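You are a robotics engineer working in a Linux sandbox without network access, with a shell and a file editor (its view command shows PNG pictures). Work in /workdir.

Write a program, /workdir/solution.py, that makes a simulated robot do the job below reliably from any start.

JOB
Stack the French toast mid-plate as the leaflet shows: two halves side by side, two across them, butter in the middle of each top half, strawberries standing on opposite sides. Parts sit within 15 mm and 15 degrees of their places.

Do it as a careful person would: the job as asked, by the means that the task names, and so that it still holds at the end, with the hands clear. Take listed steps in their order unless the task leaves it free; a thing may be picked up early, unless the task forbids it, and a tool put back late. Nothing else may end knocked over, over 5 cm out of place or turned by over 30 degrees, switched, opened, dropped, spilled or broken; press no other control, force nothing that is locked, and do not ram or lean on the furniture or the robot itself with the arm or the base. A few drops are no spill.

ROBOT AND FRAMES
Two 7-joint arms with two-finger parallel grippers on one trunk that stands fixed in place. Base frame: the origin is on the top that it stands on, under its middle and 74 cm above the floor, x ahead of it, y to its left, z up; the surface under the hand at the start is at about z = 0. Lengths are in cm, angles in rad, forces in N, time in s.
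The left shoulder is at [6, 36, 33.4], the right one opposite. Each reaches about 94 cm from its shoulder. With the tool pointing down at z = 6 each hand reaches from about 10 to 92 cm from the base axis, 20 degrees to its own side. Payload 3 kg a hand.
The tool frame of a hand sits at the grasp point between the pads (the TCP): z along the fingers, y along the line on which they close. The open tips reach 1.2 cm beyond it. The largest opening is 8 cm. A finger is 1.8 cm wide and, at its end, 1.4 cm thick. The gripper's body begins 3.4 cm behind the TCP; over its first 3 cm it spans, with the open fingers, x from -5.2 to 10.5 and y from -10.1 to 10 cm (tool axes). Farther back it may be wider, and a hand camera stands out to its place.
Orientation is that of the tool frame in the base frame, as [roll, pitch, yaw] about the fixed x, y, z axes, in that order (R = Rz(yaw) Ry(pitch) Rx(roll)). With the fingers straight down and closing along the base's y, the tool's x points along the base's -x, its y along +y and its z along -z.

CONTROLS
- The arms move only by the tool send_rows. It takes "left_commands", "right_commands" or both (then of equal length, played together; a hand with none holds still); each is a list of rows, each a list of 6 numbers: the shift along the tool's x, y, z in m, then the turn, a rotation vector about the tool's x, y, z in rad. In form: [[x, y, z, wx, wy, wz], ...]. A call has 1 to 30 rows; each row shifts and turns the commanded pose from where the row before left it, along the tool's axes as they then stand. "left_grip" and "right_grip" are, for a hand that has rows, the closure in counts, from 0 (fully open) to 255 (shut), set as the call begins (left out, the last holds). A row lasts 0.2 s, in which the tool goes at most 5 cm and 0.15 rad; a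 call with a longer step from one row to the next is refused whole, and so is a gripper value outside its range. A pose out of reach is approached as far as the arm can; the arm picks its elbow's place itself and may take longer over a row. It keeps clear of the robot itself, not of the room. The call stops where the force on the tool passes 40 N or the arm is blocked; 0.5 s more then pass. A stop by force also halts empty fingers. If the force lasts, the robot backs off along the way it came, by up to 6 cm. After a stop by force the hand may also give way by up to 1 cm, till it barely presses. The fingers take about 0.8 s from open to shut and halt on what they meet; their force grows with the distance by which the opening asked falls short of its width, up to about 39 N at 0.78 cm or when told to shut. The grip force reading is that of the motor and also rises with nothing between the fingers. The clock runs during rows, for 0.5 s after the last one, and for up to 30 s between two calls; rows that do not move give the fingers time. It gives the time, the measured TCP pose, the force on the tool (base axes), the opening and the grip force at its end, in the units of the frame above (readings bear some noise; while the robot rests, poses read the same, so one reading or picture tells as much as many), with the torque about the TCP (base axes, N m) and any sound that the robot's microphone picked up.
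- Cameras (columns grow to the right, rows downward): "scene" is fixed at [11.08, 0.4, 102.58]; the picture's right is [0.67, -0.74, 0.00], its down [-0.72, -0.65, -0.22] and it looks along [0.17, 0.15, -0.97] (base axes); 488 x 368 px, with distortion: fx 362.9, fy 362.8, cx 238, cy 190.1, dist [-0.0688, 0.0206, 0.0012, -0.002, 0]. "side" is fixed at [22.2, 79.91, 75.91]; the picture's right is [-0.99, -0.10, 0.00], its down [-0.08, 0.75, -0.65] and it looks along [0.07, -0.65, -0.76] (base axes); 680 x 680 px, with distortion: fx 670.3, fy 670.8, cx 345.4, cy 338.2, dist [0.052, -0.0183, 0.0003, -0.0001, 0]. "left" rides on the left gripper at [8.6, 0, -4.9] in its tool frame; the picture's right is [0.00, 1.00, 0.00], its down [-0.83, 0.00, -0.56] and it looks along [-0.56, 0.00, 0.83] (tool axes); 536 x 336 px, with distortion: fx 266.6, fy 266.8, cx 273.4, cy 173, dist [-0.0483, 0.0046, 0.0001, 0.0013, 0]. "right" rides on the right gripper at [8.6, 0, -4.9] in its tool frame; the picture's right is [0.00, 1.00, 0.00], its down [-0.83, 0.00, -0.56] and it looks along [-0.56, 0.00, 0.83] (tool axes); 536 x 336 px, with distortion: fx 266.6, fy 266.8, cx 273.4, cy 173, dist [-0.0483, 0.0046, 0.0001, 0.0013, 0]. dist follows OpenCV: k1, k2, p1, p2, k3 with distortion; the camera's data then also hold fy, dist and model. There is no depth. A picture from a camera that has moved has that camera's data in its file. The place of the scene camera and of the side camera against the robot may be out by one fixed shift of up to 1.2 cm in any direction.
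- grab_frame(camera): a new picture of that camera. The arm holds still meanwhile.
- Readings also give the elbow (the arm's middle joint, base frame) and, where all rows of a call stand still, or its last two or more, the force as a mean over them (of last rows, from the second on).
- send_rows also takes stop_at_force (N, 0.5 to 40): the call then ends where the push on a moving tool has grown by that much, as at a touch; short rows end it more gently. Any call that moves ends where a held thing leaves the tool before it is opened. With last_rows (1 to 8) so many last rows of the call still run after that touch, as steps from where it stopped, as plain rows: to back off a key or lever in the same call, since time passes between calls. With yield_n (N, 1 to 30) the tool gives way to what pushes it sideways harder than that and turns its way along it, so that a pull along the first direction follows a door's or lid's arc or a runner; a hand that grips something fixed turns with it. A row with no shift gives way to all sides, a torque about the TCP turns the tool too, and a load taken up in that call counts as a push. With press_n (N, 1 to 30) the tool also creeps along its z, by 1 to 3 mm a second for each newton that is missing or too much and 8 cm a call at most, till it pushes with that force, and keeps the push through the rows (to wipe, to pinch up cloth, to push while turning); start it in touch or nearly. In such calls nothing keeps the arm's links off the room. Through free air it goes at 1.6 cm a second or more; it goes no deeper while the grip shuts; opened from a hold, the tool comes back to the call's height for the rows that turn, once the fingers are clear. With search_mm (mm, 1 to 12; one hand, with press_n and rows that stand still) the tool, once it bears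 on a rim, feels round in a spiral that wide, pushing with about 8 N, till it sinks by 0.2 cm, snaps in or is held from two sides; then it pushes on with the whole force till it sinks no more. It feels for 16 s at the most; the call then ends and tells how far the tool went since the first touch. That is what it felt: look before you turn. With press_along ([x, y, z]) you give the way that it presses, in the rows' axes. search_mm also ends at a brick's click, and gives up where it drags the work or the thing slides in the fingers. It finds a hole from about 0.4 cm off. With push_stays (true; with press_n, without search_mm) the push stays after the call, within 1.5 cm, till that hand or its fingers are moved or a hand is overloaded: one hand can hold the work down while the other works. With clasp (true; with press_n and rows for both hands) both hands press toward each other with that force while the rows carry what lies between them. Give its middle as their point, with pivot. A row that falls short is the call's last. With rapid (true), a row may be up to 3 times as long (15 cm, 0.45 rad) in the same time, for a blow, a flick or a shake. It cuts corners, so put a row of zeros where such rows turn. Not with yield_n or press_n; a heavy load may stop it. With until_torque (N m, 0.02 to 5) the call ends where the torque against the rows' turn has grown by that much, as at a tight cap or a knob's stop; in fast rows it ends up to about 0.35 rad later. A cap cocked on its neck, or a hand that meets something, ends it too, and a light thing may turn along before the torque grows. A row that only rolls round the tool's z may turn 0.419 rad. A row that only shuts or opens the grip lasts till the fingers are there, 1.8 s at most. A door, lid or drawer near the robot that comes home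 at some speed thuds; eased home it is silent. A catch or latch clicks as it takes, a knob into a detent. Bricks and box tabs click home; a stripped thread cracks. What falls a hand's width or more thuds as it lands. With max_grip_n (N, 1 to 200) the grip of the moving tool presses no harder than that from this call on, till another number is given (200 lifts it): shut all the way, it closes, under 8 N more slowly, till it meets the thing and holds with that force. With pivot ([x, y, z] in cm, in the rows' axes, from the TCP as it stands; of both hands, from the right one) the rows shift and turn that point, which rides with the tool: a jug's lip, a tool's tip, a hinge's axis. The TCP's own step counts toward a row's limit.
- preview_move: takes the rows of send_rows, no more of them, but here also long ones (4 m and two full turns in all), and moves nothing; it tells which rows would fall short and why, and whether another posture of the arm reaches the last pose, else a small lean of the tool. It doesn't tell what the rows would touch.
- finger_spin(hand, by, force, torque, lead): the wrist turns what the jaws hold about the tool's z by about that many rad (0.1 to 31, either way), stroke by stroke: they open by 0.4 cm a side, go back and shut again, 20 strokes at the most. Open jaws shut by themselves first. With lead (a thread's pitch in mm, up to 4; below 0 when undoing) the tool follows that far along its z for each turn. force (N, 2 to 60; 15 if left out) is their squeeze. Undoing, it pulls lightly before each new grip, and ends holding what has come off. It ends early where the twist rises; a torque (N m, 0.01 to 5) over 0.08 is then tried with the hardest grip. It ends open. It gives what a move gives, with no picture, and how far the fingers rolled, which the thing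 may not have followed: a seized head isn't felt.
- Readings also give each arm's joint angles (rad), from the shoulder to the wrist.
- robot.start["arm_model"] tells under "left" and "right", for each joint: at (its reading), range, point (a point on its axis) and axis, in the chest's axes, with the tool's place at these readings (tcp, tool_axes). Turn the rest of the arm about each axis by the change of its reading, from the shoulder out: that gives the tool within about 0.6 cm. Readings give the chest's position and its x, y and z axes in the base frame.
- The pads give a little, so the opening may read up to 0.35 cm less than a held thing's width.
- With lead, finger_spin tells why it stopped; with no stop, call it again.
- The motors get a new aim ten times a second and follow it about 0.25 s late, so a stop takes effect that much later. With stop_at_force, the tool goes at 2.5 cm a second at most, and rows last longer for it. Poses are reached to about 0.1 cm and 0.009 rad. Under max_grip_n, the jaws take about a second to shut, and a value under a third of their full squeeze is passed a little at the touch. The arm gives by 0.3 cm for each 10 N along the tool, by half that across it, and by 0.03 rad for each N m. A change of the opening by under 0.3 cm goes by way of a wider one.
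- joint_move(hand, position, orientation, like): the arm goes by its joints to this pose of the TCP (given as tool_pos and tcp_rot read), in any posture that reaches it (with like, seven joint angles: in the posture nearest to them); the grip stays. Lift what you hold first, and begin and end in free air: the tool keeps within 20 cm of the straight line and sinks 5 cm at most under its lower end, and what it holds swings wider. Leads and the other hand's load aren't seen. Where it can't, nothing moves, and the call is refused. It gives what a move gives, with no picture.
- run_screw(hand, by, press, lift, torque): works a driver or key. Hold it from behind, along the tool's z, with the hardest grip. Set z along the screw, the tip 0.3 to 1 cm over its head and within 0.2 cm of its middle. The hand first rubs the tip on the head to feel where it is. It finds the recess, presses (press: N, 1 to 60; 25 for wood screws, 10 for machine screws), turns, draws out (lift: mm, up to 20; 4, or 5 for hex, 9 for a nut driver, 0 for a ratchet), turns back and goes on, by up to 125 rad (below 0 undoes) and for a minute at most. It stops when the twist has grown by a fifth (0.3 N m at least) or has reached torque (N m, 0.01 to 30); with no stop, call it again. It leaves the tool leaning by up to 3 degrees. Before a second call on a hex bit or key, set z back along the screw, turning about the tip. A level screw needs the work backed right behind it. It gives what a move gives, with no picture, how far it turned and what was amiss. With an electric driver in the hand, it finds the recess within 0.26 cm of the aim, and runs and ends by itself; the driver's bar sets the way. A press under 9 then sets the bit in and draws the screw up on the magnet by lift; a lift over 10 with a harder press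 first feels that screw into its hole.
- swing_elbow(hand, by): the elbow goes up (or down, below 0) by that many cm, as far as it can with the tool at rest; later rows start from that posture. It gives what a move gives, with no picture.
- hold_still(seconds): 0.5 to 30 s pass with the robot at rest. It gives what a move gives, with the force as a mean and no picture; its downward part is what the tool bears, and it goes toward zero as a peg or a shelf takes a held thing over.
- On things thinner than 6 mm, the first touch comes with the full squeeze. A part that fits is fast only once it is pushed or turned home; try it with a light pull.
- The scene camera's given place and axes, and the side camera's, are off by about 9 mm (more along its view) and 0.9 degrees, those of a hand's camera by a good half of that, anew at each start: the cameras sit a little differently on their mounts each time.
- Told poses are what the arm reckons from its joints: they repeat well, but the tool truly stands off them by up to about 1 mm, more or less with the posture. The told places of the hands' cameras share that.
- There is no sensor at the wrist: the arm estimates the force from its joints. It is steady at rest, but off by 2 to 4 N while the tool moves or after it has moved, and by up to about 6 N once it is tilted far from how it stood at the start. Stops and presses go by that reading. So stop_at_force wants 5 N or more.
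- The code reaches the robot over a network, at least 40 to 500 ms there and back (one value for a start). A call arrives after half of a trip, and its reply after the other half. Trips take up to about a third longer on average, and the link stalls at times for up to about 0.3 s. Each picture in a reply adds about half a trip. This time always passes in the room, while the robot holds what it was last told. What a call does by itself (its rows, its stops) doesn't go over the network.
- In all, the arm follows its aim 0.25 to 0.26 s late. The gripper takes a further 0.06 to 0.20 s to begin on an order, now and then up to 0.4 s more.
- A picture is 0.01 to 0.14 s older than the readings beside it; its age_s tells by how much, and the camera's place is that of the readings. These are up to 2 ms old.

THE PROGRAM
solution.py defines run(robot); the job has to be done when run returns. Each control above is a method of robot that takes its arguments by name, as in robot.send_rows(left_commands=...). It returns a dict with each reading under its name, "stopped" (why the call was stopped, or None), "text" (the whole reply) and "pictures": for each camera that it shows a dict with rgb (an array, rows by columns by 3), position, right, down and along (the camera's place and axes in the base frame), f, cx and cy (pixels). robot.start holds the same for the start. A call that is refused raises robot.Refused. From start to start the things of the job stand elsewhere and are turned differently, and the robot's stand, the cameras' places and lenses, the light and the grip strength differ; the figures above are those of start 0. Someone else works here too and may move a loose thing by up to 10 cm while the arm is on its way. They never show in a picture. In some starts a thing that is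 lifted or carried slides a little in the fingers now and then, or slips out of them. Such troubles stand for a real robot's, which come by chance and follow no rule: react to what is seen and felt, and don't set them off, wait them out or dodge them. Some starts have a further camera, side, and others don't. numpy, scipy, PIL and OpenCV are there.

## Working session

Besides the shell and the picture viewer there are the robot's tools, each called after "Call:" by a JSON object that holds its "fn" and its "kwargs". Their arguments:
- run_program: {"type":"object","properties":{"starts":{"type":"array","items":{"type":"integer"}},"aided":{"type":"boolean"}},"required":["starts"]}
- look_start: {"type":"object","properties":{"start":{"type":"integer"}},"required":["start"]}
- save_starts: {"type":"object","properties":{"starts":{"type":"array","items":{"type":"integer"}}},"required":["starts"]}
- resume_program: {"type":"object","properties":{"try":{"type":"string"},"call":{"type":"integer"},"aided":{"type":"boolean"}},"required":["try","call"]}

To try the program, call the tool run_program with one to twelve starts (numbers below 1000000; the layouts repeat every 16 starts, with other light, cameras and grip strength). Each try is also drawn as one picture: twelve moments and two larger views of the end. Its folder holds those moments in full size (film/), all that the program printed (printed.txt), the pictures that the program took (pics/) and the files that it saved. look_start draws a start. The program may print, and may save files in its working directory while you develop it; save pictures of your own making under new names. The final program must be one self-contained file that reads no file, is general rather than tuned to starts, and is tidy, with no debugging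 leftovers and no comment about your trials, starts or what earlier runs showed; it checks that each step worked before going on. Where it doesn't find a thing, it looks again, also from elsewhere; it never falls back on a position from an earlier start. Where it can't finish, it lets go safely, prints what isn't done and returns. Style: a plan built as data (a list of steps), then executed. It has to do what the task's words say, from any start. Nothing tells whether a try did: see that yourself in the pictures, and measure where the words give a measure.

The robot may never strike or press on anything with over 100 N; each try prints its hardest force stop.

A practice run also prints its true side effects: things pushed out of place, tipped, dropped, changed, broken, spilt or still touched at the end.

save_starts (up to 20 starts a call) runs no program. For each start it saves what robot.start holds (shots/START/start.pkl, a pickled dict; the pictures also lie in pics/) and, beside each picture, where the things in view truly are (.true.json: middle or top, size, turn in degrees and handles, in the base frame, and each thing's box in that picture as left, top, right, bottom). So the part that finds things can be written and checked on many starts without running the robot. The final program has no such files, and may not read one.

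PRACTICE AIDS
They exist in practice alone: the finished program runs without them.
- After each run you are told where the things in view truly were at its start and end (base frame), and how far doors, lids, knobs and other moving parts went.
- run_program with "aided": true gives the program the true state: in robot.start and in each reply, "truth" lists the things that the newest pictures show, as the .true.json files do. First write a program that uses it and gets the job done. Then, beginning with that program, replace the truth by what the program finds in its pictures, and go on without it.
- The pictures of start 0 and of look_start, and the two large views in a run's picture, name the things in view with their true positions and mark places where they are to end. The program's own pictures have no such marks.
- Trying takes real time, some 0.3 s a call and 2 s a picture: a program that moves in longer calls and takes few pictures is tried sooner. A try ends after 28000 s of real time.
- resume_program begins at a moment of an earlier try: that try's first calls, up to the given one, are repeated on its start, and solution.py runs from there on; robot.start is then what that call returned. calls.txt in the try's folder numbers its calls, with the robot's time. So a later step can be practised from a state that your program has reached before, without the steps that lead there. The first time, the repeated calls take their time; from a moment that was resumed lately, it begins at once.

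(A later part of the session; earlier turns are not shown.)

View /workdir/m1.png

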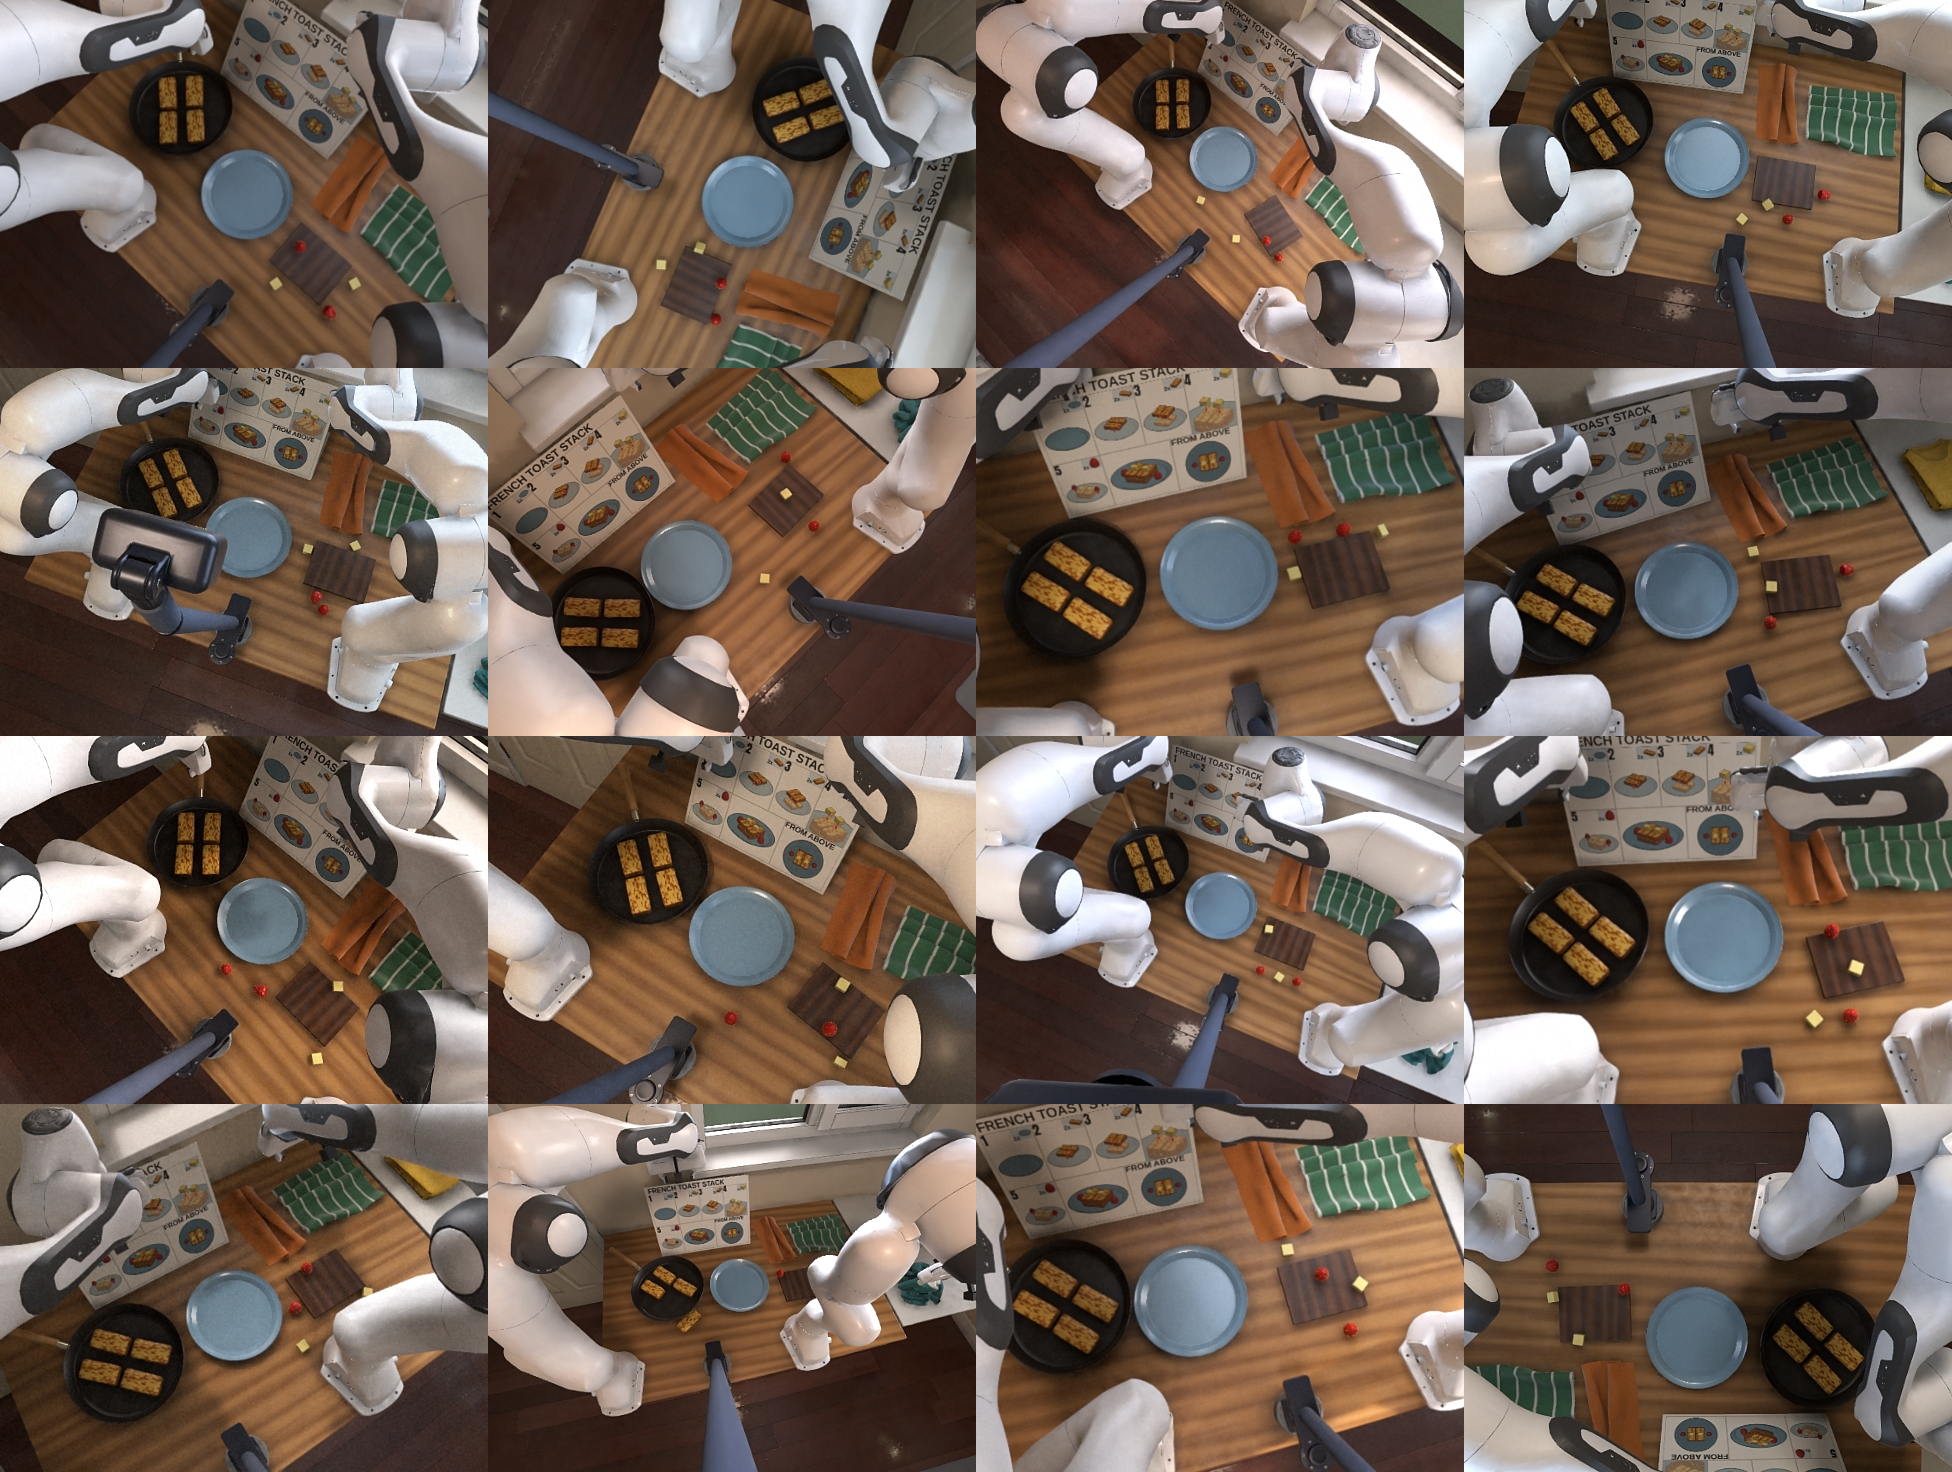

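Call:
{"fn": "look_start", "kwargs": {"start": 13}}

```text
clock: 0.0
left_tool_pos: [62.06, 0.4, 33.31]
left_tcp_rot: [3.141, 0.0, 3.142]
left_force: [0.0, 0.0, 0.0]
left_ft_torque: [0.0, 0.0, 0.0]
left_finger_gap: 7.99
left_grip_force: 0.0
left_joint angles: [0.513, 0.36, 0.063, 1.578, -0.023, 1.204, 0.579]
left_elbow: [22.09, 26.3, 60.09]
right_tool_pos: [8.46, -77.94, 24.11]
right_tcp_rot: [-3.142, 0.0, -3.14]
right_force: [0.0, 0.0, 0.0]
right_ft_torque: [0.0, 0.0, 0.0]
right_finger_gap: 7.99
right_grip_force: 0.0
right_joint angles: [-1.473, -0.25, -0.04, 2.604, -0.016, 0.787, -1.503]
right_elbow: [5.7, -36.21, 66.08]
chest position: [-0.0, 0.0, 33.4]
chest axes: [[1.0, 0.0004, 0.0], [-0.0004, 1.0, 0.0], [0.0, 0.0, 1.0]]
head pan, tilt: [-0.218, 1.141]
pictures: runs/002_start13/pics/000_scene.png, runs/002_start13/pics/000_right.png, runs/002_start13/pics/000_left.png, runs/002_start13/pics/000_side.png
```

```bash
cd /workdir; python3 -c "
import pickle,json,glob,cv2,numpy as np
for cam,sz in (('left',(488,306)),('right',(488,306)),('side',(488,488))):
  ims=[]
  for s in range(16):
    d=pickle.load(open(f'shots/{s}/start.pkl','rb'))
    ims.append(cv2.resize(d['pictures'][cam]['rgb'][:,:,::-1],sz,interpolation=cv2.INTER_AREA))
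  cv2.imwrite(f'm_{cam}.png',np.vstack([np.hstack(ims[i*4:i*4+4]) for i in range(4)]))
"
```

```text
(no output)
```

View /workdir/m_side.png

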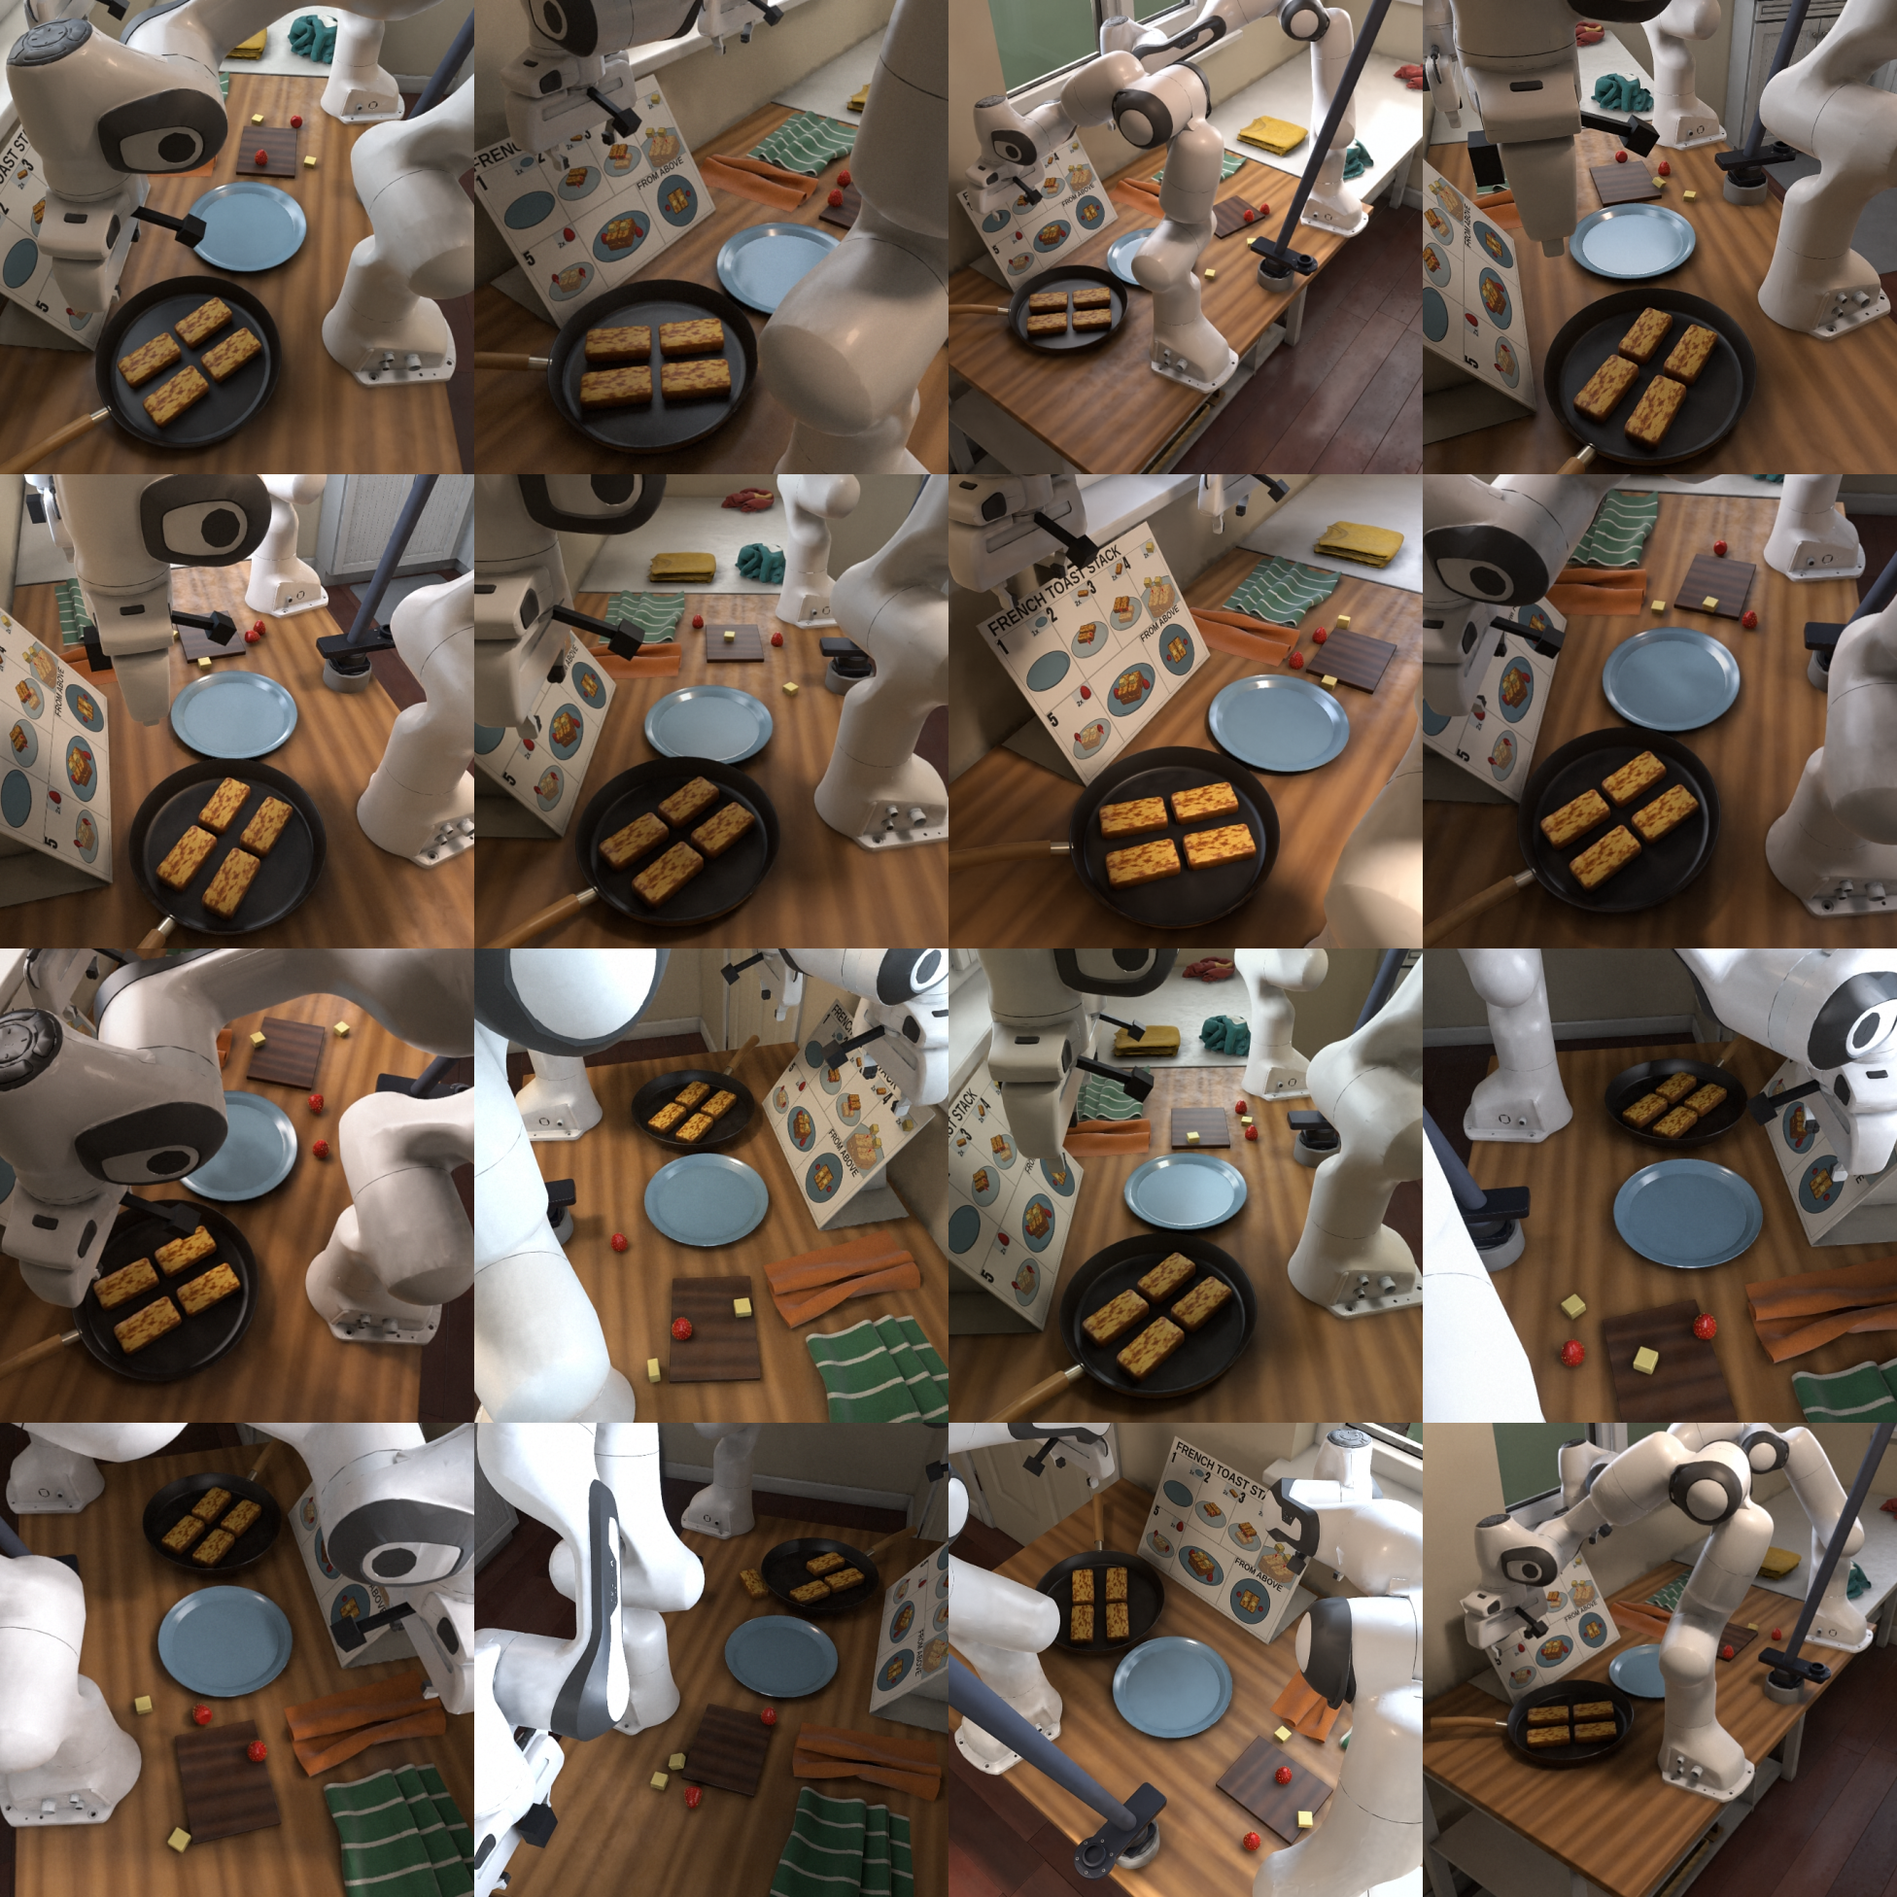

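View /workdir/m_left.png

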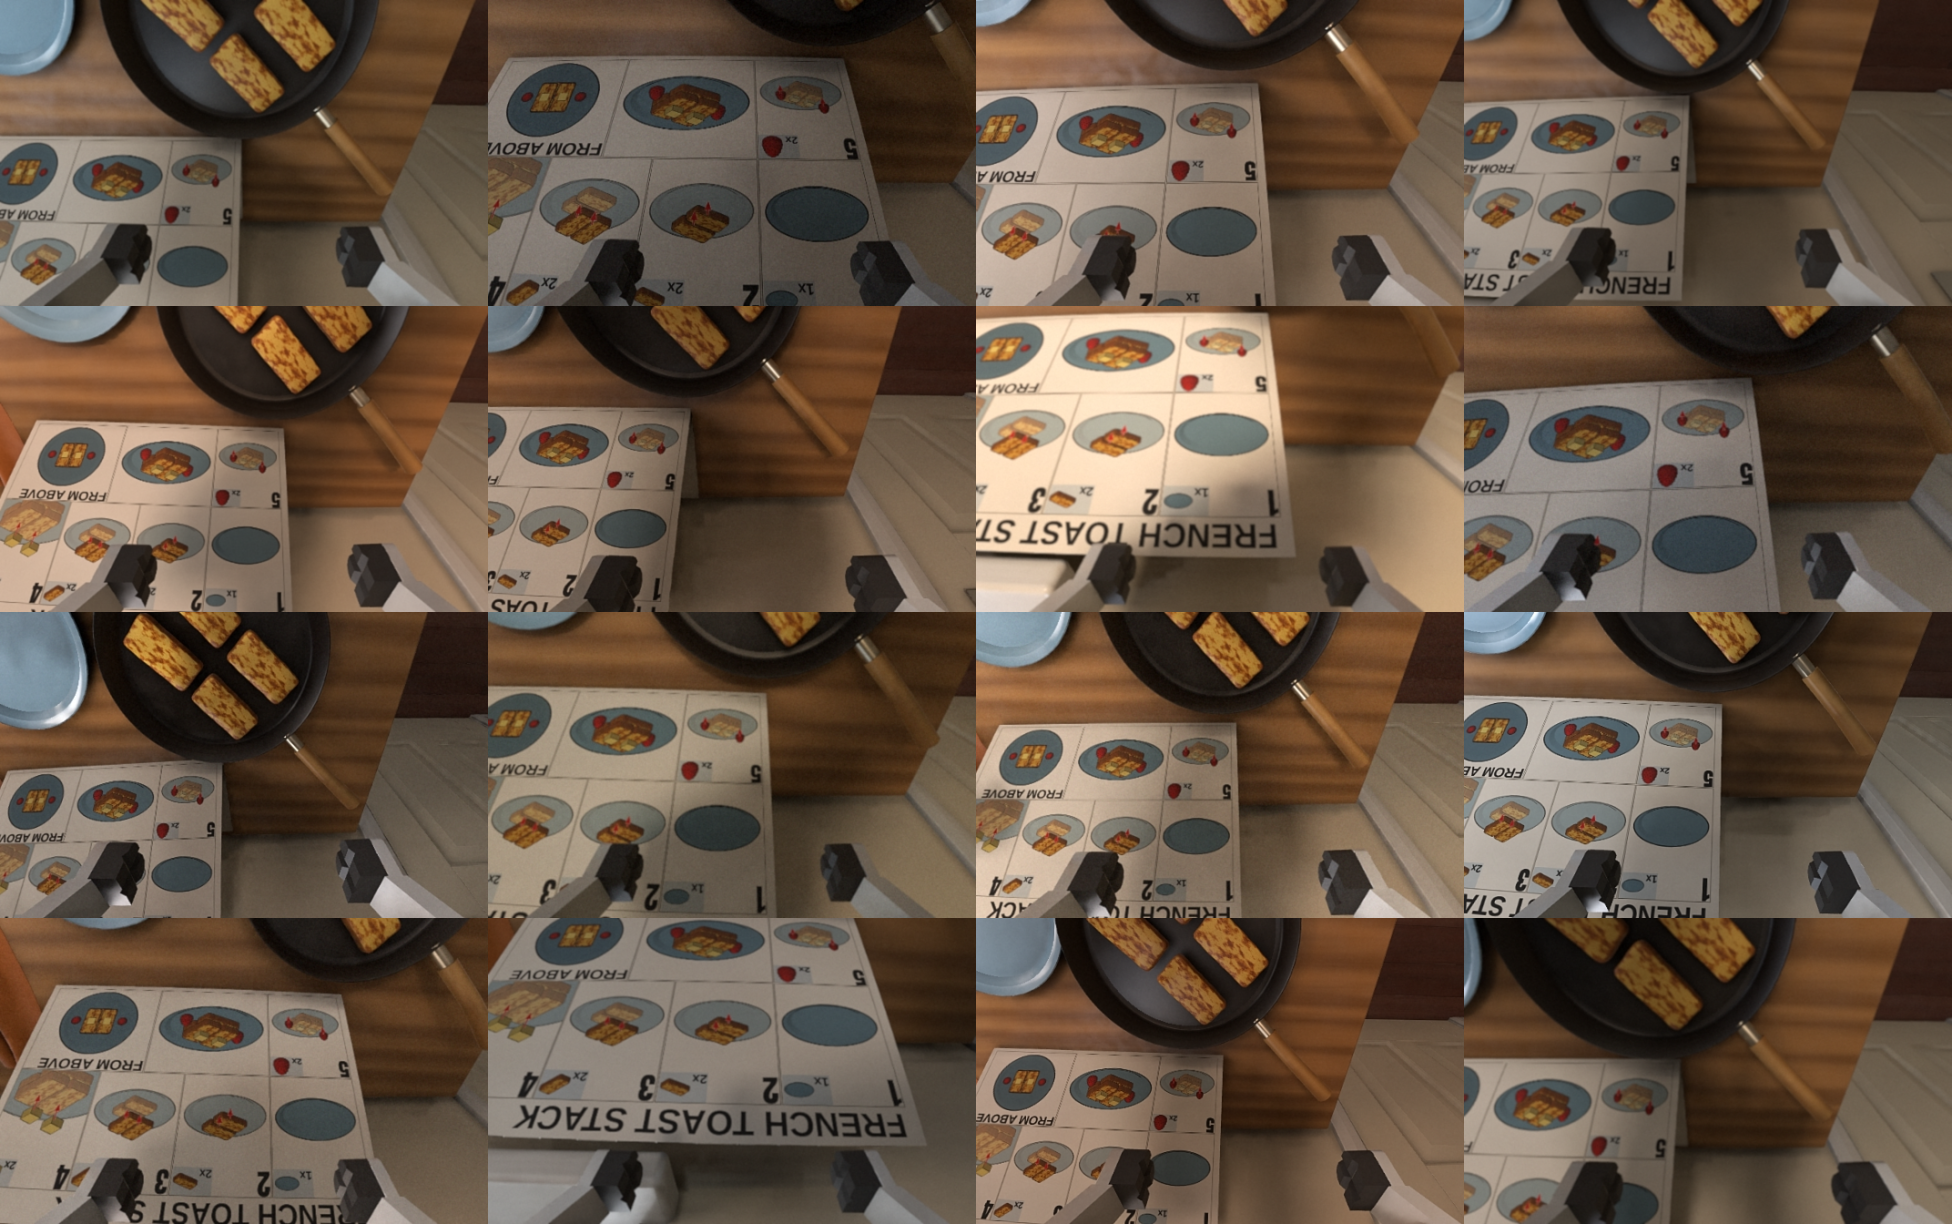

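View /workdir/runs/002_start13/pics/000_side.png

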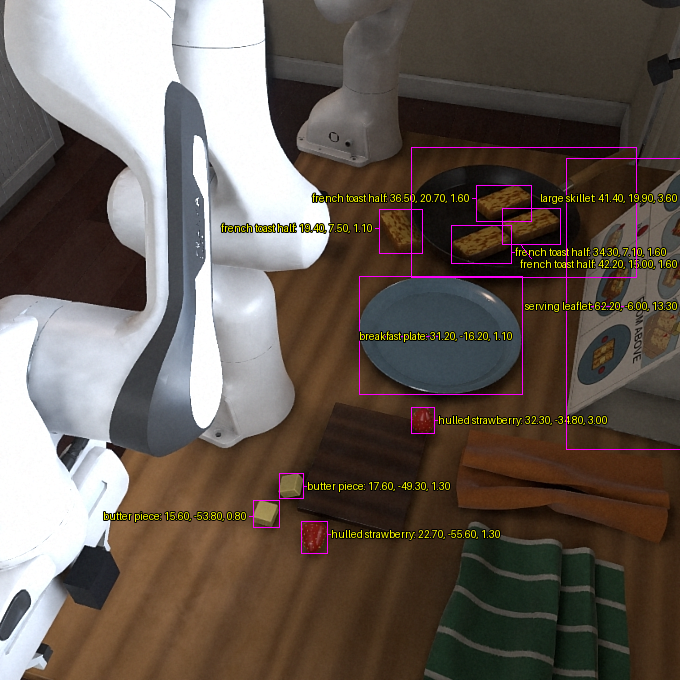

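```bash
cd /workdir; ls runs runs/*; python3 -c "
import pickle,cv2,numpy as np
d=pickle.load(open('shots/13/start.pkl','rb')); print(d['text']); print([k for k in d]); print({k:v for k,v in d['pictures']['scene'].items() if k!='rgb'})
d=pickle.load(open('shots/1/start.pkl','rb'))
im=d['pictures']['left']['rgb'][::-1,::-1,::-1]
cv2.imwrite('t.png',cv2.resize(np.clip(im*1.8,0,255).astype(np.uint8),None,fx=2.5,fy=2.5,interpolation=cv2.INTER_CUBIC))
"; pip list 2>/dev/null
```

```text
runs:
002_start13

runs/002_start13:
pics
clock: 0.0
left_tool_pos: [62.06, 0.4, 33.31]
left_tcp_rot: [3.141, 0.0, 3.142]
left_force: [0.0, 0.0, 0.0]
left_ft_torque: [0.0, 0.0, 0.0]
left_finger_gap: 7.99
left_grip_force: 0.0
left_joint angles: [0.513, 0.36, 0.063, 1.578, -0.023, 1.204, 0.579]
left_elbow: [22.09, 26.3, 60.09]
right_tool_pos: [8.46, -77.94, 24.11]
right_tcp_rot: [-3.142, 0.0, -3.14]
right_force: [0.0, 0.0, 0.0]
right_ft_torque: [0.0, 0.0, 0.0]
right_finger_gap: 7.99
right_grip_force: 0.0
right_joint angles: [-1.473, -0.25, -0.04, 2.604, -0.016, 0.787, -1.503]
right_elbow: [5.7, -36.21, 66.08]
chest position: [-0.0, 0.0, 33.4]
chest axes: [[1.0, 0.0004, 0.0], [-0.0004, 1.0, 0.0], [0.0, 0.0, 1.0]]
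head pan, tilt: [-0.218, 1.141]
['stopped', 'text', 'clock', 'left_tool_pos', 'left_tcp_rot', 'left_force', 'left_ft_torque', 'left_finger_gap', 'left_grip_force', 'left_joint angles', 'left_elbow', 'right_tool_pos', 'right_tcp_rot', 'right_force', 'right_ft_torque', 'right_finger_gap', 'right_grip_force', 'right_joint angles', 'right_elbow', 'chest position', 'chest axes', 'head pan, tilt', 'pictures', 'arm_model']
{'position': array([-9.11, -1.53, 86.81]), 'right': array([-0.2158, -0.9764,  0.    ]), 'down': array([-0.8877,  0.1962, -0.4164]), 'along': array([ 0.4066, -0.0899, -0.9092]), 'f': 219.9, 'cx': 238.0, 'cy': 190.1, 'fy': 219.8, 'dist': array([-0.0688,  0.0206,  0.0012, -0.002 ,  0.    ]), 'model': 'radial', 'age_s': 0.033}
```

View /workdir/t.png

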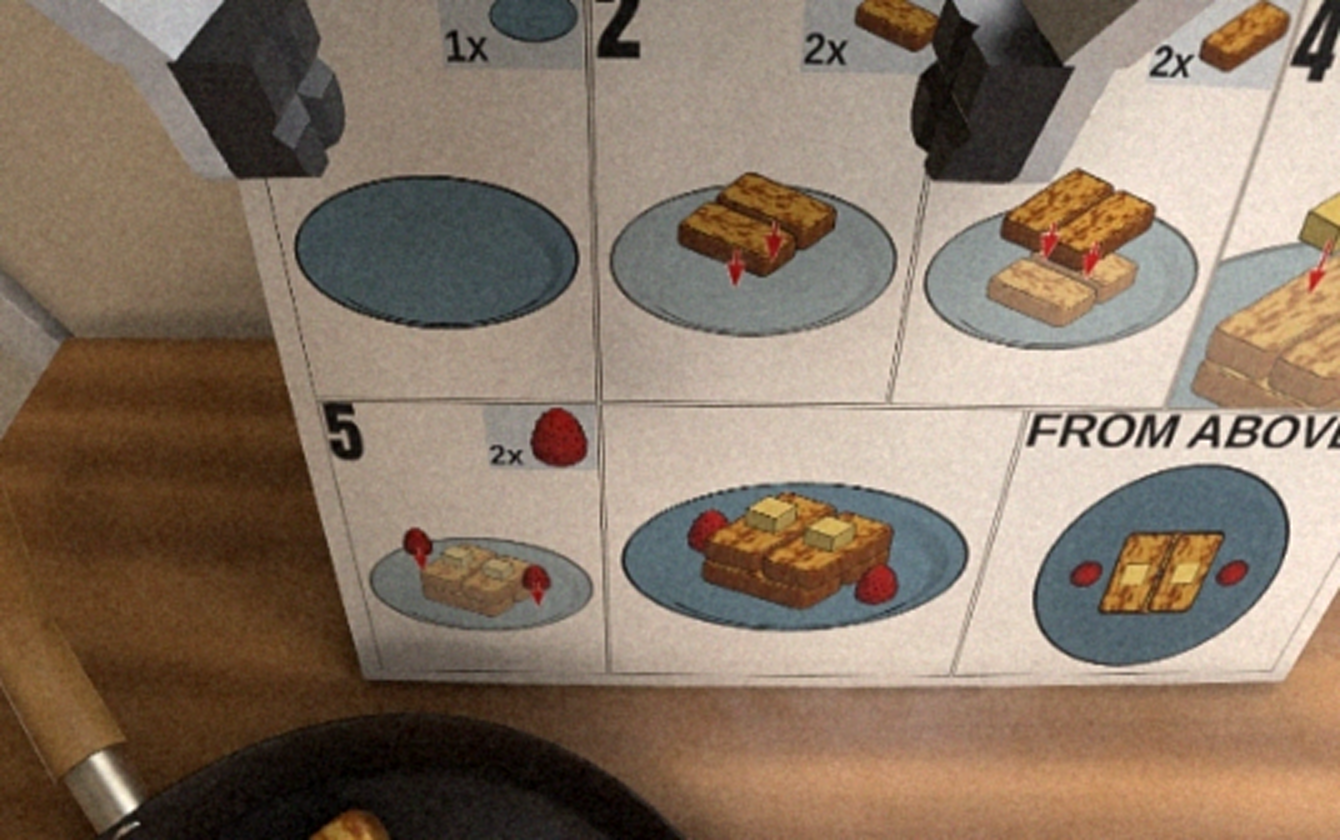

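```bash
mkdir -p /workdir/dev; cd /workdir; cat > dev/base.py <<'EOF'
import numpy as np, cv2, pickle, time
from scipy.spatial.transform import Rotation as Rot
def rot(axis, deg):
    a=np.array(axis,float); return Rot.from_rotvec(a/np.linalg.norm(a)*np.radians(deg)).as_matrix()
DOWN=np.diag([-1.,1,-1])
def tool(yaw=0,tilt=0):
    # tilt>0: camera side up
    return rot([0,0,1],yaw)@DOWN@rot([0,1,0],tilt)
class R:
    def __init__(s,robot): s.r=robot; s.last=robot.start; s.n=0
    def pose(s,h):
        return np.array(s.last[h+'_tool_pos']),Rot.from_euler('xyz',s.last[h+'_tcp_rot']).as_matrix()
    def rows(s,h,wps,step=3.0,turn=0.12):
        p,Rm=s.pose(h); rows=[]
        for q,Q in wps:
            q=np.array(q,float); w=Rot.from_matrix(Rm.T@Q).as_rotvec()
            n=max(1,int(np.ceil(max(np.linalg.norm(q-p)/step,np.linalg.norm(w)/turn))))
            d=(q-p)/n
            for i in range(n):
                rows.append(list(Rm.T@d/100)+list(w/n)); Rm=Rm@Rot.from_rotvec(w/n).as_matrix()
            p=q
        return [[float(v) for v in r] for r in rows]
    def go(s,h,wps,step=3.0,turn=0.12,grip=None,**kw):
        rows=s.rows(h,wps,step,turn)
        for i in range(0,len(rows),30):
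            a={h+'_commands':rows[i:i+30]}
            if grip is not None: a[h+'_grip']=grip
            t=time.time()
            s.last=s.r.send_rows(**a,**kw)
            p,Rm=s.pose(h)
            print('go',h,p,'err',np.round(p-wps[-1][0],2),round(np.degrees(Rot.from_matrix(Rm.T@wps[-1][1]).magnitude()),2),s.last['stopped'],list(s.last.get('pictures',{})),'F',s.last[h+'_force'],'q',s.last[h+'_joint angles'],round(time.time()-t,2),s.last['clock'])
            if s.last['stopped']: print(s.last['text']); break
        return s.last
    def grip(s,h,g,n=3,**kw):
        s.last=s.r.send_rows(**{h+'_commands':[[0]*6]*n,h+'_grip':g},**kw)
        print('grip',h,g,s.last[h+'_finger_gap'],s.last[h+'_grip_force'],s.last['stopped'],s.last['clock'])
        return s.last
    def pic(s,c,name=None):
        t=time.time()
        r=s.r.grab_frame(camera=c); p=r['pictures'][c]
        name=name or f'p{s.n}'; s.n+=1
        pickle.dump(dict(pic=p,truth=r.get('truth'),read={k:v for k,v in s.last.items() if k not in('pictures',)}),open(name+'.pkl','wb'))
        print('pic',name,round(time.time()-t,2))
        return p
EOF
cat > solution.py <<'EOF'
import sys,os
print(os.getcwd(), os.path.exists('/workdir/dev/base.py'))
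EOF
cat dev/base.py >> solution.py
cat >> solution.py <<'EOF'
def run(robot):
    b=R(robot)
    print([m for m in dir(robot) if not m.startswith('_')])
    b.go('right',[([45,3.5,35],tool()),([40,-25,30],tool())])
    print(b.last['text'])
    print(b.last.keys())
    r=robot.preview_move(right_commands=b.rows('right',[([16.6,-32.7,20],tool()),([16.6,-32.7,2],tool())],100,3)); print(r)
    r=robot.preview_move(right_commands=b.rows('right',[([13,-2,20],tool()),([13,-2,2],tool())],100,3)); print(r)
    r=robot.preview_move(right_commands=b.rows('right',[([13,-2,20],tool(90)),([13,-2,2],tool(90))],100,3)); print(r)
    r=robot.preview_move(right_commands=b.rows('right',[([13,-2,20],tool(-90)),([13,-2,2],tool(-90))],100,3)); print(r)
    b.go('left',[([42,22,22],tool(0,-15))])
    b.pic('left','leaf_all')
    r=robot.grab_frame(camera='left'); print({k:v for k,v in r.items() if k!='pictures'})
    b.go('left',[([48,9,14],tool(0,-15))])
    b.pic('left','leaf_top')
    b.go('left',[([50,9.5,11],tool(0,-15))])
    b.pic('left','leaf_top2')
    b.go('left',[([50,23,11],tool(0,-15))])
    b.pic('left','leaf_mid')
    b.go('left',[([35,23,25],tool(0,0))])
    b.go('right',[([35,-8,20],tool(0,0))])
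    b.go('left',[([35,15,20],tool(-90,-45))])
    b.pic('left','hand1')
    b.pic('side','hand1s')
    b.go('right',[([35,-8,20],tool(90,0))])
    b.pic('left','hand2')
    b.go('left',[([35,25,25],tool(0,0))])
    b.go('right',[([29,-8,9],tool(0,0))])
    b.pic('right','berry1')
    b.go('right',[([22,-24,6],tool(0,0))])
    b.pic('right','berry2')
EOF
```

```text
(no output)
```

Call:
{"fn": "run_program", "kwargs": {"starts": [0], "aided": true}}

```text
start 0: the program ran to its end; ended at 39 s after 26 calls; force stops 0; side effects: none; picture: runs/003_start0/film.png
truly, at the start (base frame, cm): breakfast plate middle [29.1, 12.6, 1.1], turned -81.0 degrees; french toast half middle [36.5, 50.7, 1.6], turned -133.0 degrees; french toast half middle [34.3, 37.1, 1.6], turned -134.0 degrees; butter piece middle [29.8, -25.3, 0.8], turned -111.0 degrees; hulled strawberry middle [27.5, -7.9, 3.0], turned 53.0 degrees; french toast half middle [28.6, 42.8, 1.6], turned -136.0 degrees; french toast half middle [42.2, 45.0, 1.6], turned -137.0 degrees; butter piece middle [15.8, -9.4, 0.8], turned -14.0 degrees; hulled strawberry middle [19.6, -25.2, 1.3], turned 117.0 degrees; large skillet middle [41.3, 49.9, 3.6], turned -135.0 degrees; serving leaflet middle [62.0, 23.0, 13.3], turned -90.0 degrees; orange napkin middle [52.0, -8.6, 0.7], its own corners [[38.8, -12.5, 0.1], [64.5, -13.5, 0.1], [65.1, -0.2, 0.1], [38.9, -2.7, 0.1]], 46% lying open
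truly, at the end (base frame, cm): breakfast plate middle [29.1, 12.6, 1.1], turned -81.0 degrees; french toast half middle [36.5, 50.7, 1.6], turned -133.0 degrees; french toast half middle [34.3, 37.1, 1.6], turned -134.0 degrees; butter piece middle [29.8, -25.3, 0.8], turned -111.0 degrees; hulled strawberry middle [27.5, -7.9, 3.0], turned 53.0 degrees; french toast half middle [28.6, 42.8, 1.6], turned -136.0 degrees; french toast half middle [42.2, 45.0, 1.6], turned -137.0 degrees; butter piece middle [15.8, -9.4, 0.8], turned -14.0 degrees; hulled strawberry middle [19.6, -25.2, 1.3], turned 117.0 degrees; garnish board middle [26.2, -13.0, 0.6], turned 0.0 degrees; striped towel middle [50.9, -32.3, 0.5], its own corners [[43.3, -18.0, 0.1], [42.4, -46.3, 0.1], [62.6, -46.4, 0.1], [60.4, -17.9, 0.1]], 48% lying open; orange napkin middle [52.0, -8.6, 0.7], its own corners [[38.8, -12.5, 0.1], [64.5, -13.5, 0.1], [65.1, -0.2, 0.1], [38.9, -2.7, 0.1]], 46% lying open; serving leaflet middle [62.0, 23.0, 13.3], turned -90.0 degrees; large skillet middle [41.3, 49.9, 3.6], turned -135.0 degrees
26.5], 'yaw': -90.0, 'tilt': 0, 'foot_top_z': [0.0, 26.5]}, {'name': 'striped towel', 'centre': [50.9, -32.3, 0.5], 'corners': [[41.3, -18.1, 0.1], [40.0, -46.4, 1.8], [62.6, -46.4, 0.1], [60.4, -17.9, 0.1]], 'top_z': 2.7, 'own_corners': [[43.3, -18.0, 0.1], [42.4, -46.3, 0.1], [62.6, -46.4, 0.1], [60.4, -17.9, 0.1]], 'lies_open': 0.48}, {'name': 'large skillet', 'centre': [41.3, 49.9, 3.6], 'size': [47.3, 30.4, 7.3], 'yaw': -135.0, 'tilt': 0, 'foot_top_z': [0.0, 7.3]}, {'name': 'garnish board', 'centre': [26.2, -13.0, 0.6], 'size': [14.0, 18.0, 1.2], 'yaw': 0.0, 'tilt': 0, 'foot_top_z': [0.0, 1.2]}, {'name': 'orange napkin', 'centre': [52.0, -8.6, 0.7], 'corners': [[38.9,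 -2.7, 0.1], [39.3, -15.7, 1.6], [64.5, -13.5, 0.1], [65.1, -0.2, 0.1]], 'top_z': 3.3, 'own_corners': [[38.8, -12.5, 0.1], [64.5, -13.5, 0.1], [65.1, -0.2, 0.1], [38.9, -2.7, 0.1]], 'lies_open': 0.46}]}
go left [48.01  8.92 13.99] err [ 0.01 -0.08 -0.01] 0.33 None [] F [-1.8, -1.2, 2.6] q [-0.25, 0.229, 0.763, 2.484, -0.841, 0.368, 1.251] 0.97 9.9
pic leaf_top 0.49
go left [49.97  9.56 10.98] err [-0.03  0.06 -0.02] 0.21 None [] F [0.1, -0.1, -0.4] q [-0.173, 0.349, 0.639, 2.409, -1.018, 0.367, 1.363] 0.63 11.4
pic leaf_top2 0.46
go left [50.01 22.99 11.06] err [ 0.01 -0.01  0.06] 0.32 None [] F [-0.9, -3.5, -0.6] q [-0.401, 0.213, 0.55, 2.601, -0.995, 0.169, 1.094] 0.9 13.7
pic leaf_mid 0.65
go left [35.   22.98 25.  ] err [ 0.   -0.02  0.  ] 0.11 None [] F [0.8, -0.6, -0.1] q [-0.138, -0.737, 0.611, 2.869, 0.487, 0.967, 0.049] 1.07 16.3
go right [34.96 -7.97 20.08] err [-0.04  0.03  0.08] 0.24 None [] F [-1.5, -1.2, 2.9] q [0.621, -0.213, 0.155, 2.691, 0.049, 0.663, 0.733] 1.0 18.5
go left [35.05 15.07 20.03] err [0.05 0.07 0.03] 0.23 None [] F [0.4, -1.2, 1.8] q [0.635, -0.382, -0.202, 2.925, 1.286, 0.651, -2.236] 1.6 22.2
pic hand1 1.49
pic hand1s 1.15
go right [35.01 -7.99 19.9 ] err [ 0.01  0.01 -0.1 ] 0.21 None [] F [0.2, -0.8, 0.8] q [0.782, -0.206, -0.016, 2.691, -0.002, 0.658, -0.803] 1.65 26.5
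pic hand2 0.61
go left [34.93 25.05 24.96] err [-0.07  0.05 -0.04] 0.25 None [] F [-2.0, -1.9, 1.5] q [-0.237, -0.794, 0.656, 2.885, 0.539, 1.007, -0.049] 1.86 30.6
go right [28.98 -7.93  9.01] err [-0.02  0.07  0.01] 0.34 None [] F [-2.1, -1.2, 1.7] q [0.698, 0.04, 0.182, 2.838, -0.009, 0.262, 0.892] 1.8 34.1
pic berry1 0.53
go right [ 23.94 -19.59   6.79] err [1.94 4.41 0.79] 0.28 None [] F [-1.9, -0.9, 1.8] q [-0.38, -0.73, 1.695, 3.032, 1.564, 0.721, -0.208] 1.79 38.3
pic berry2 0.74
```

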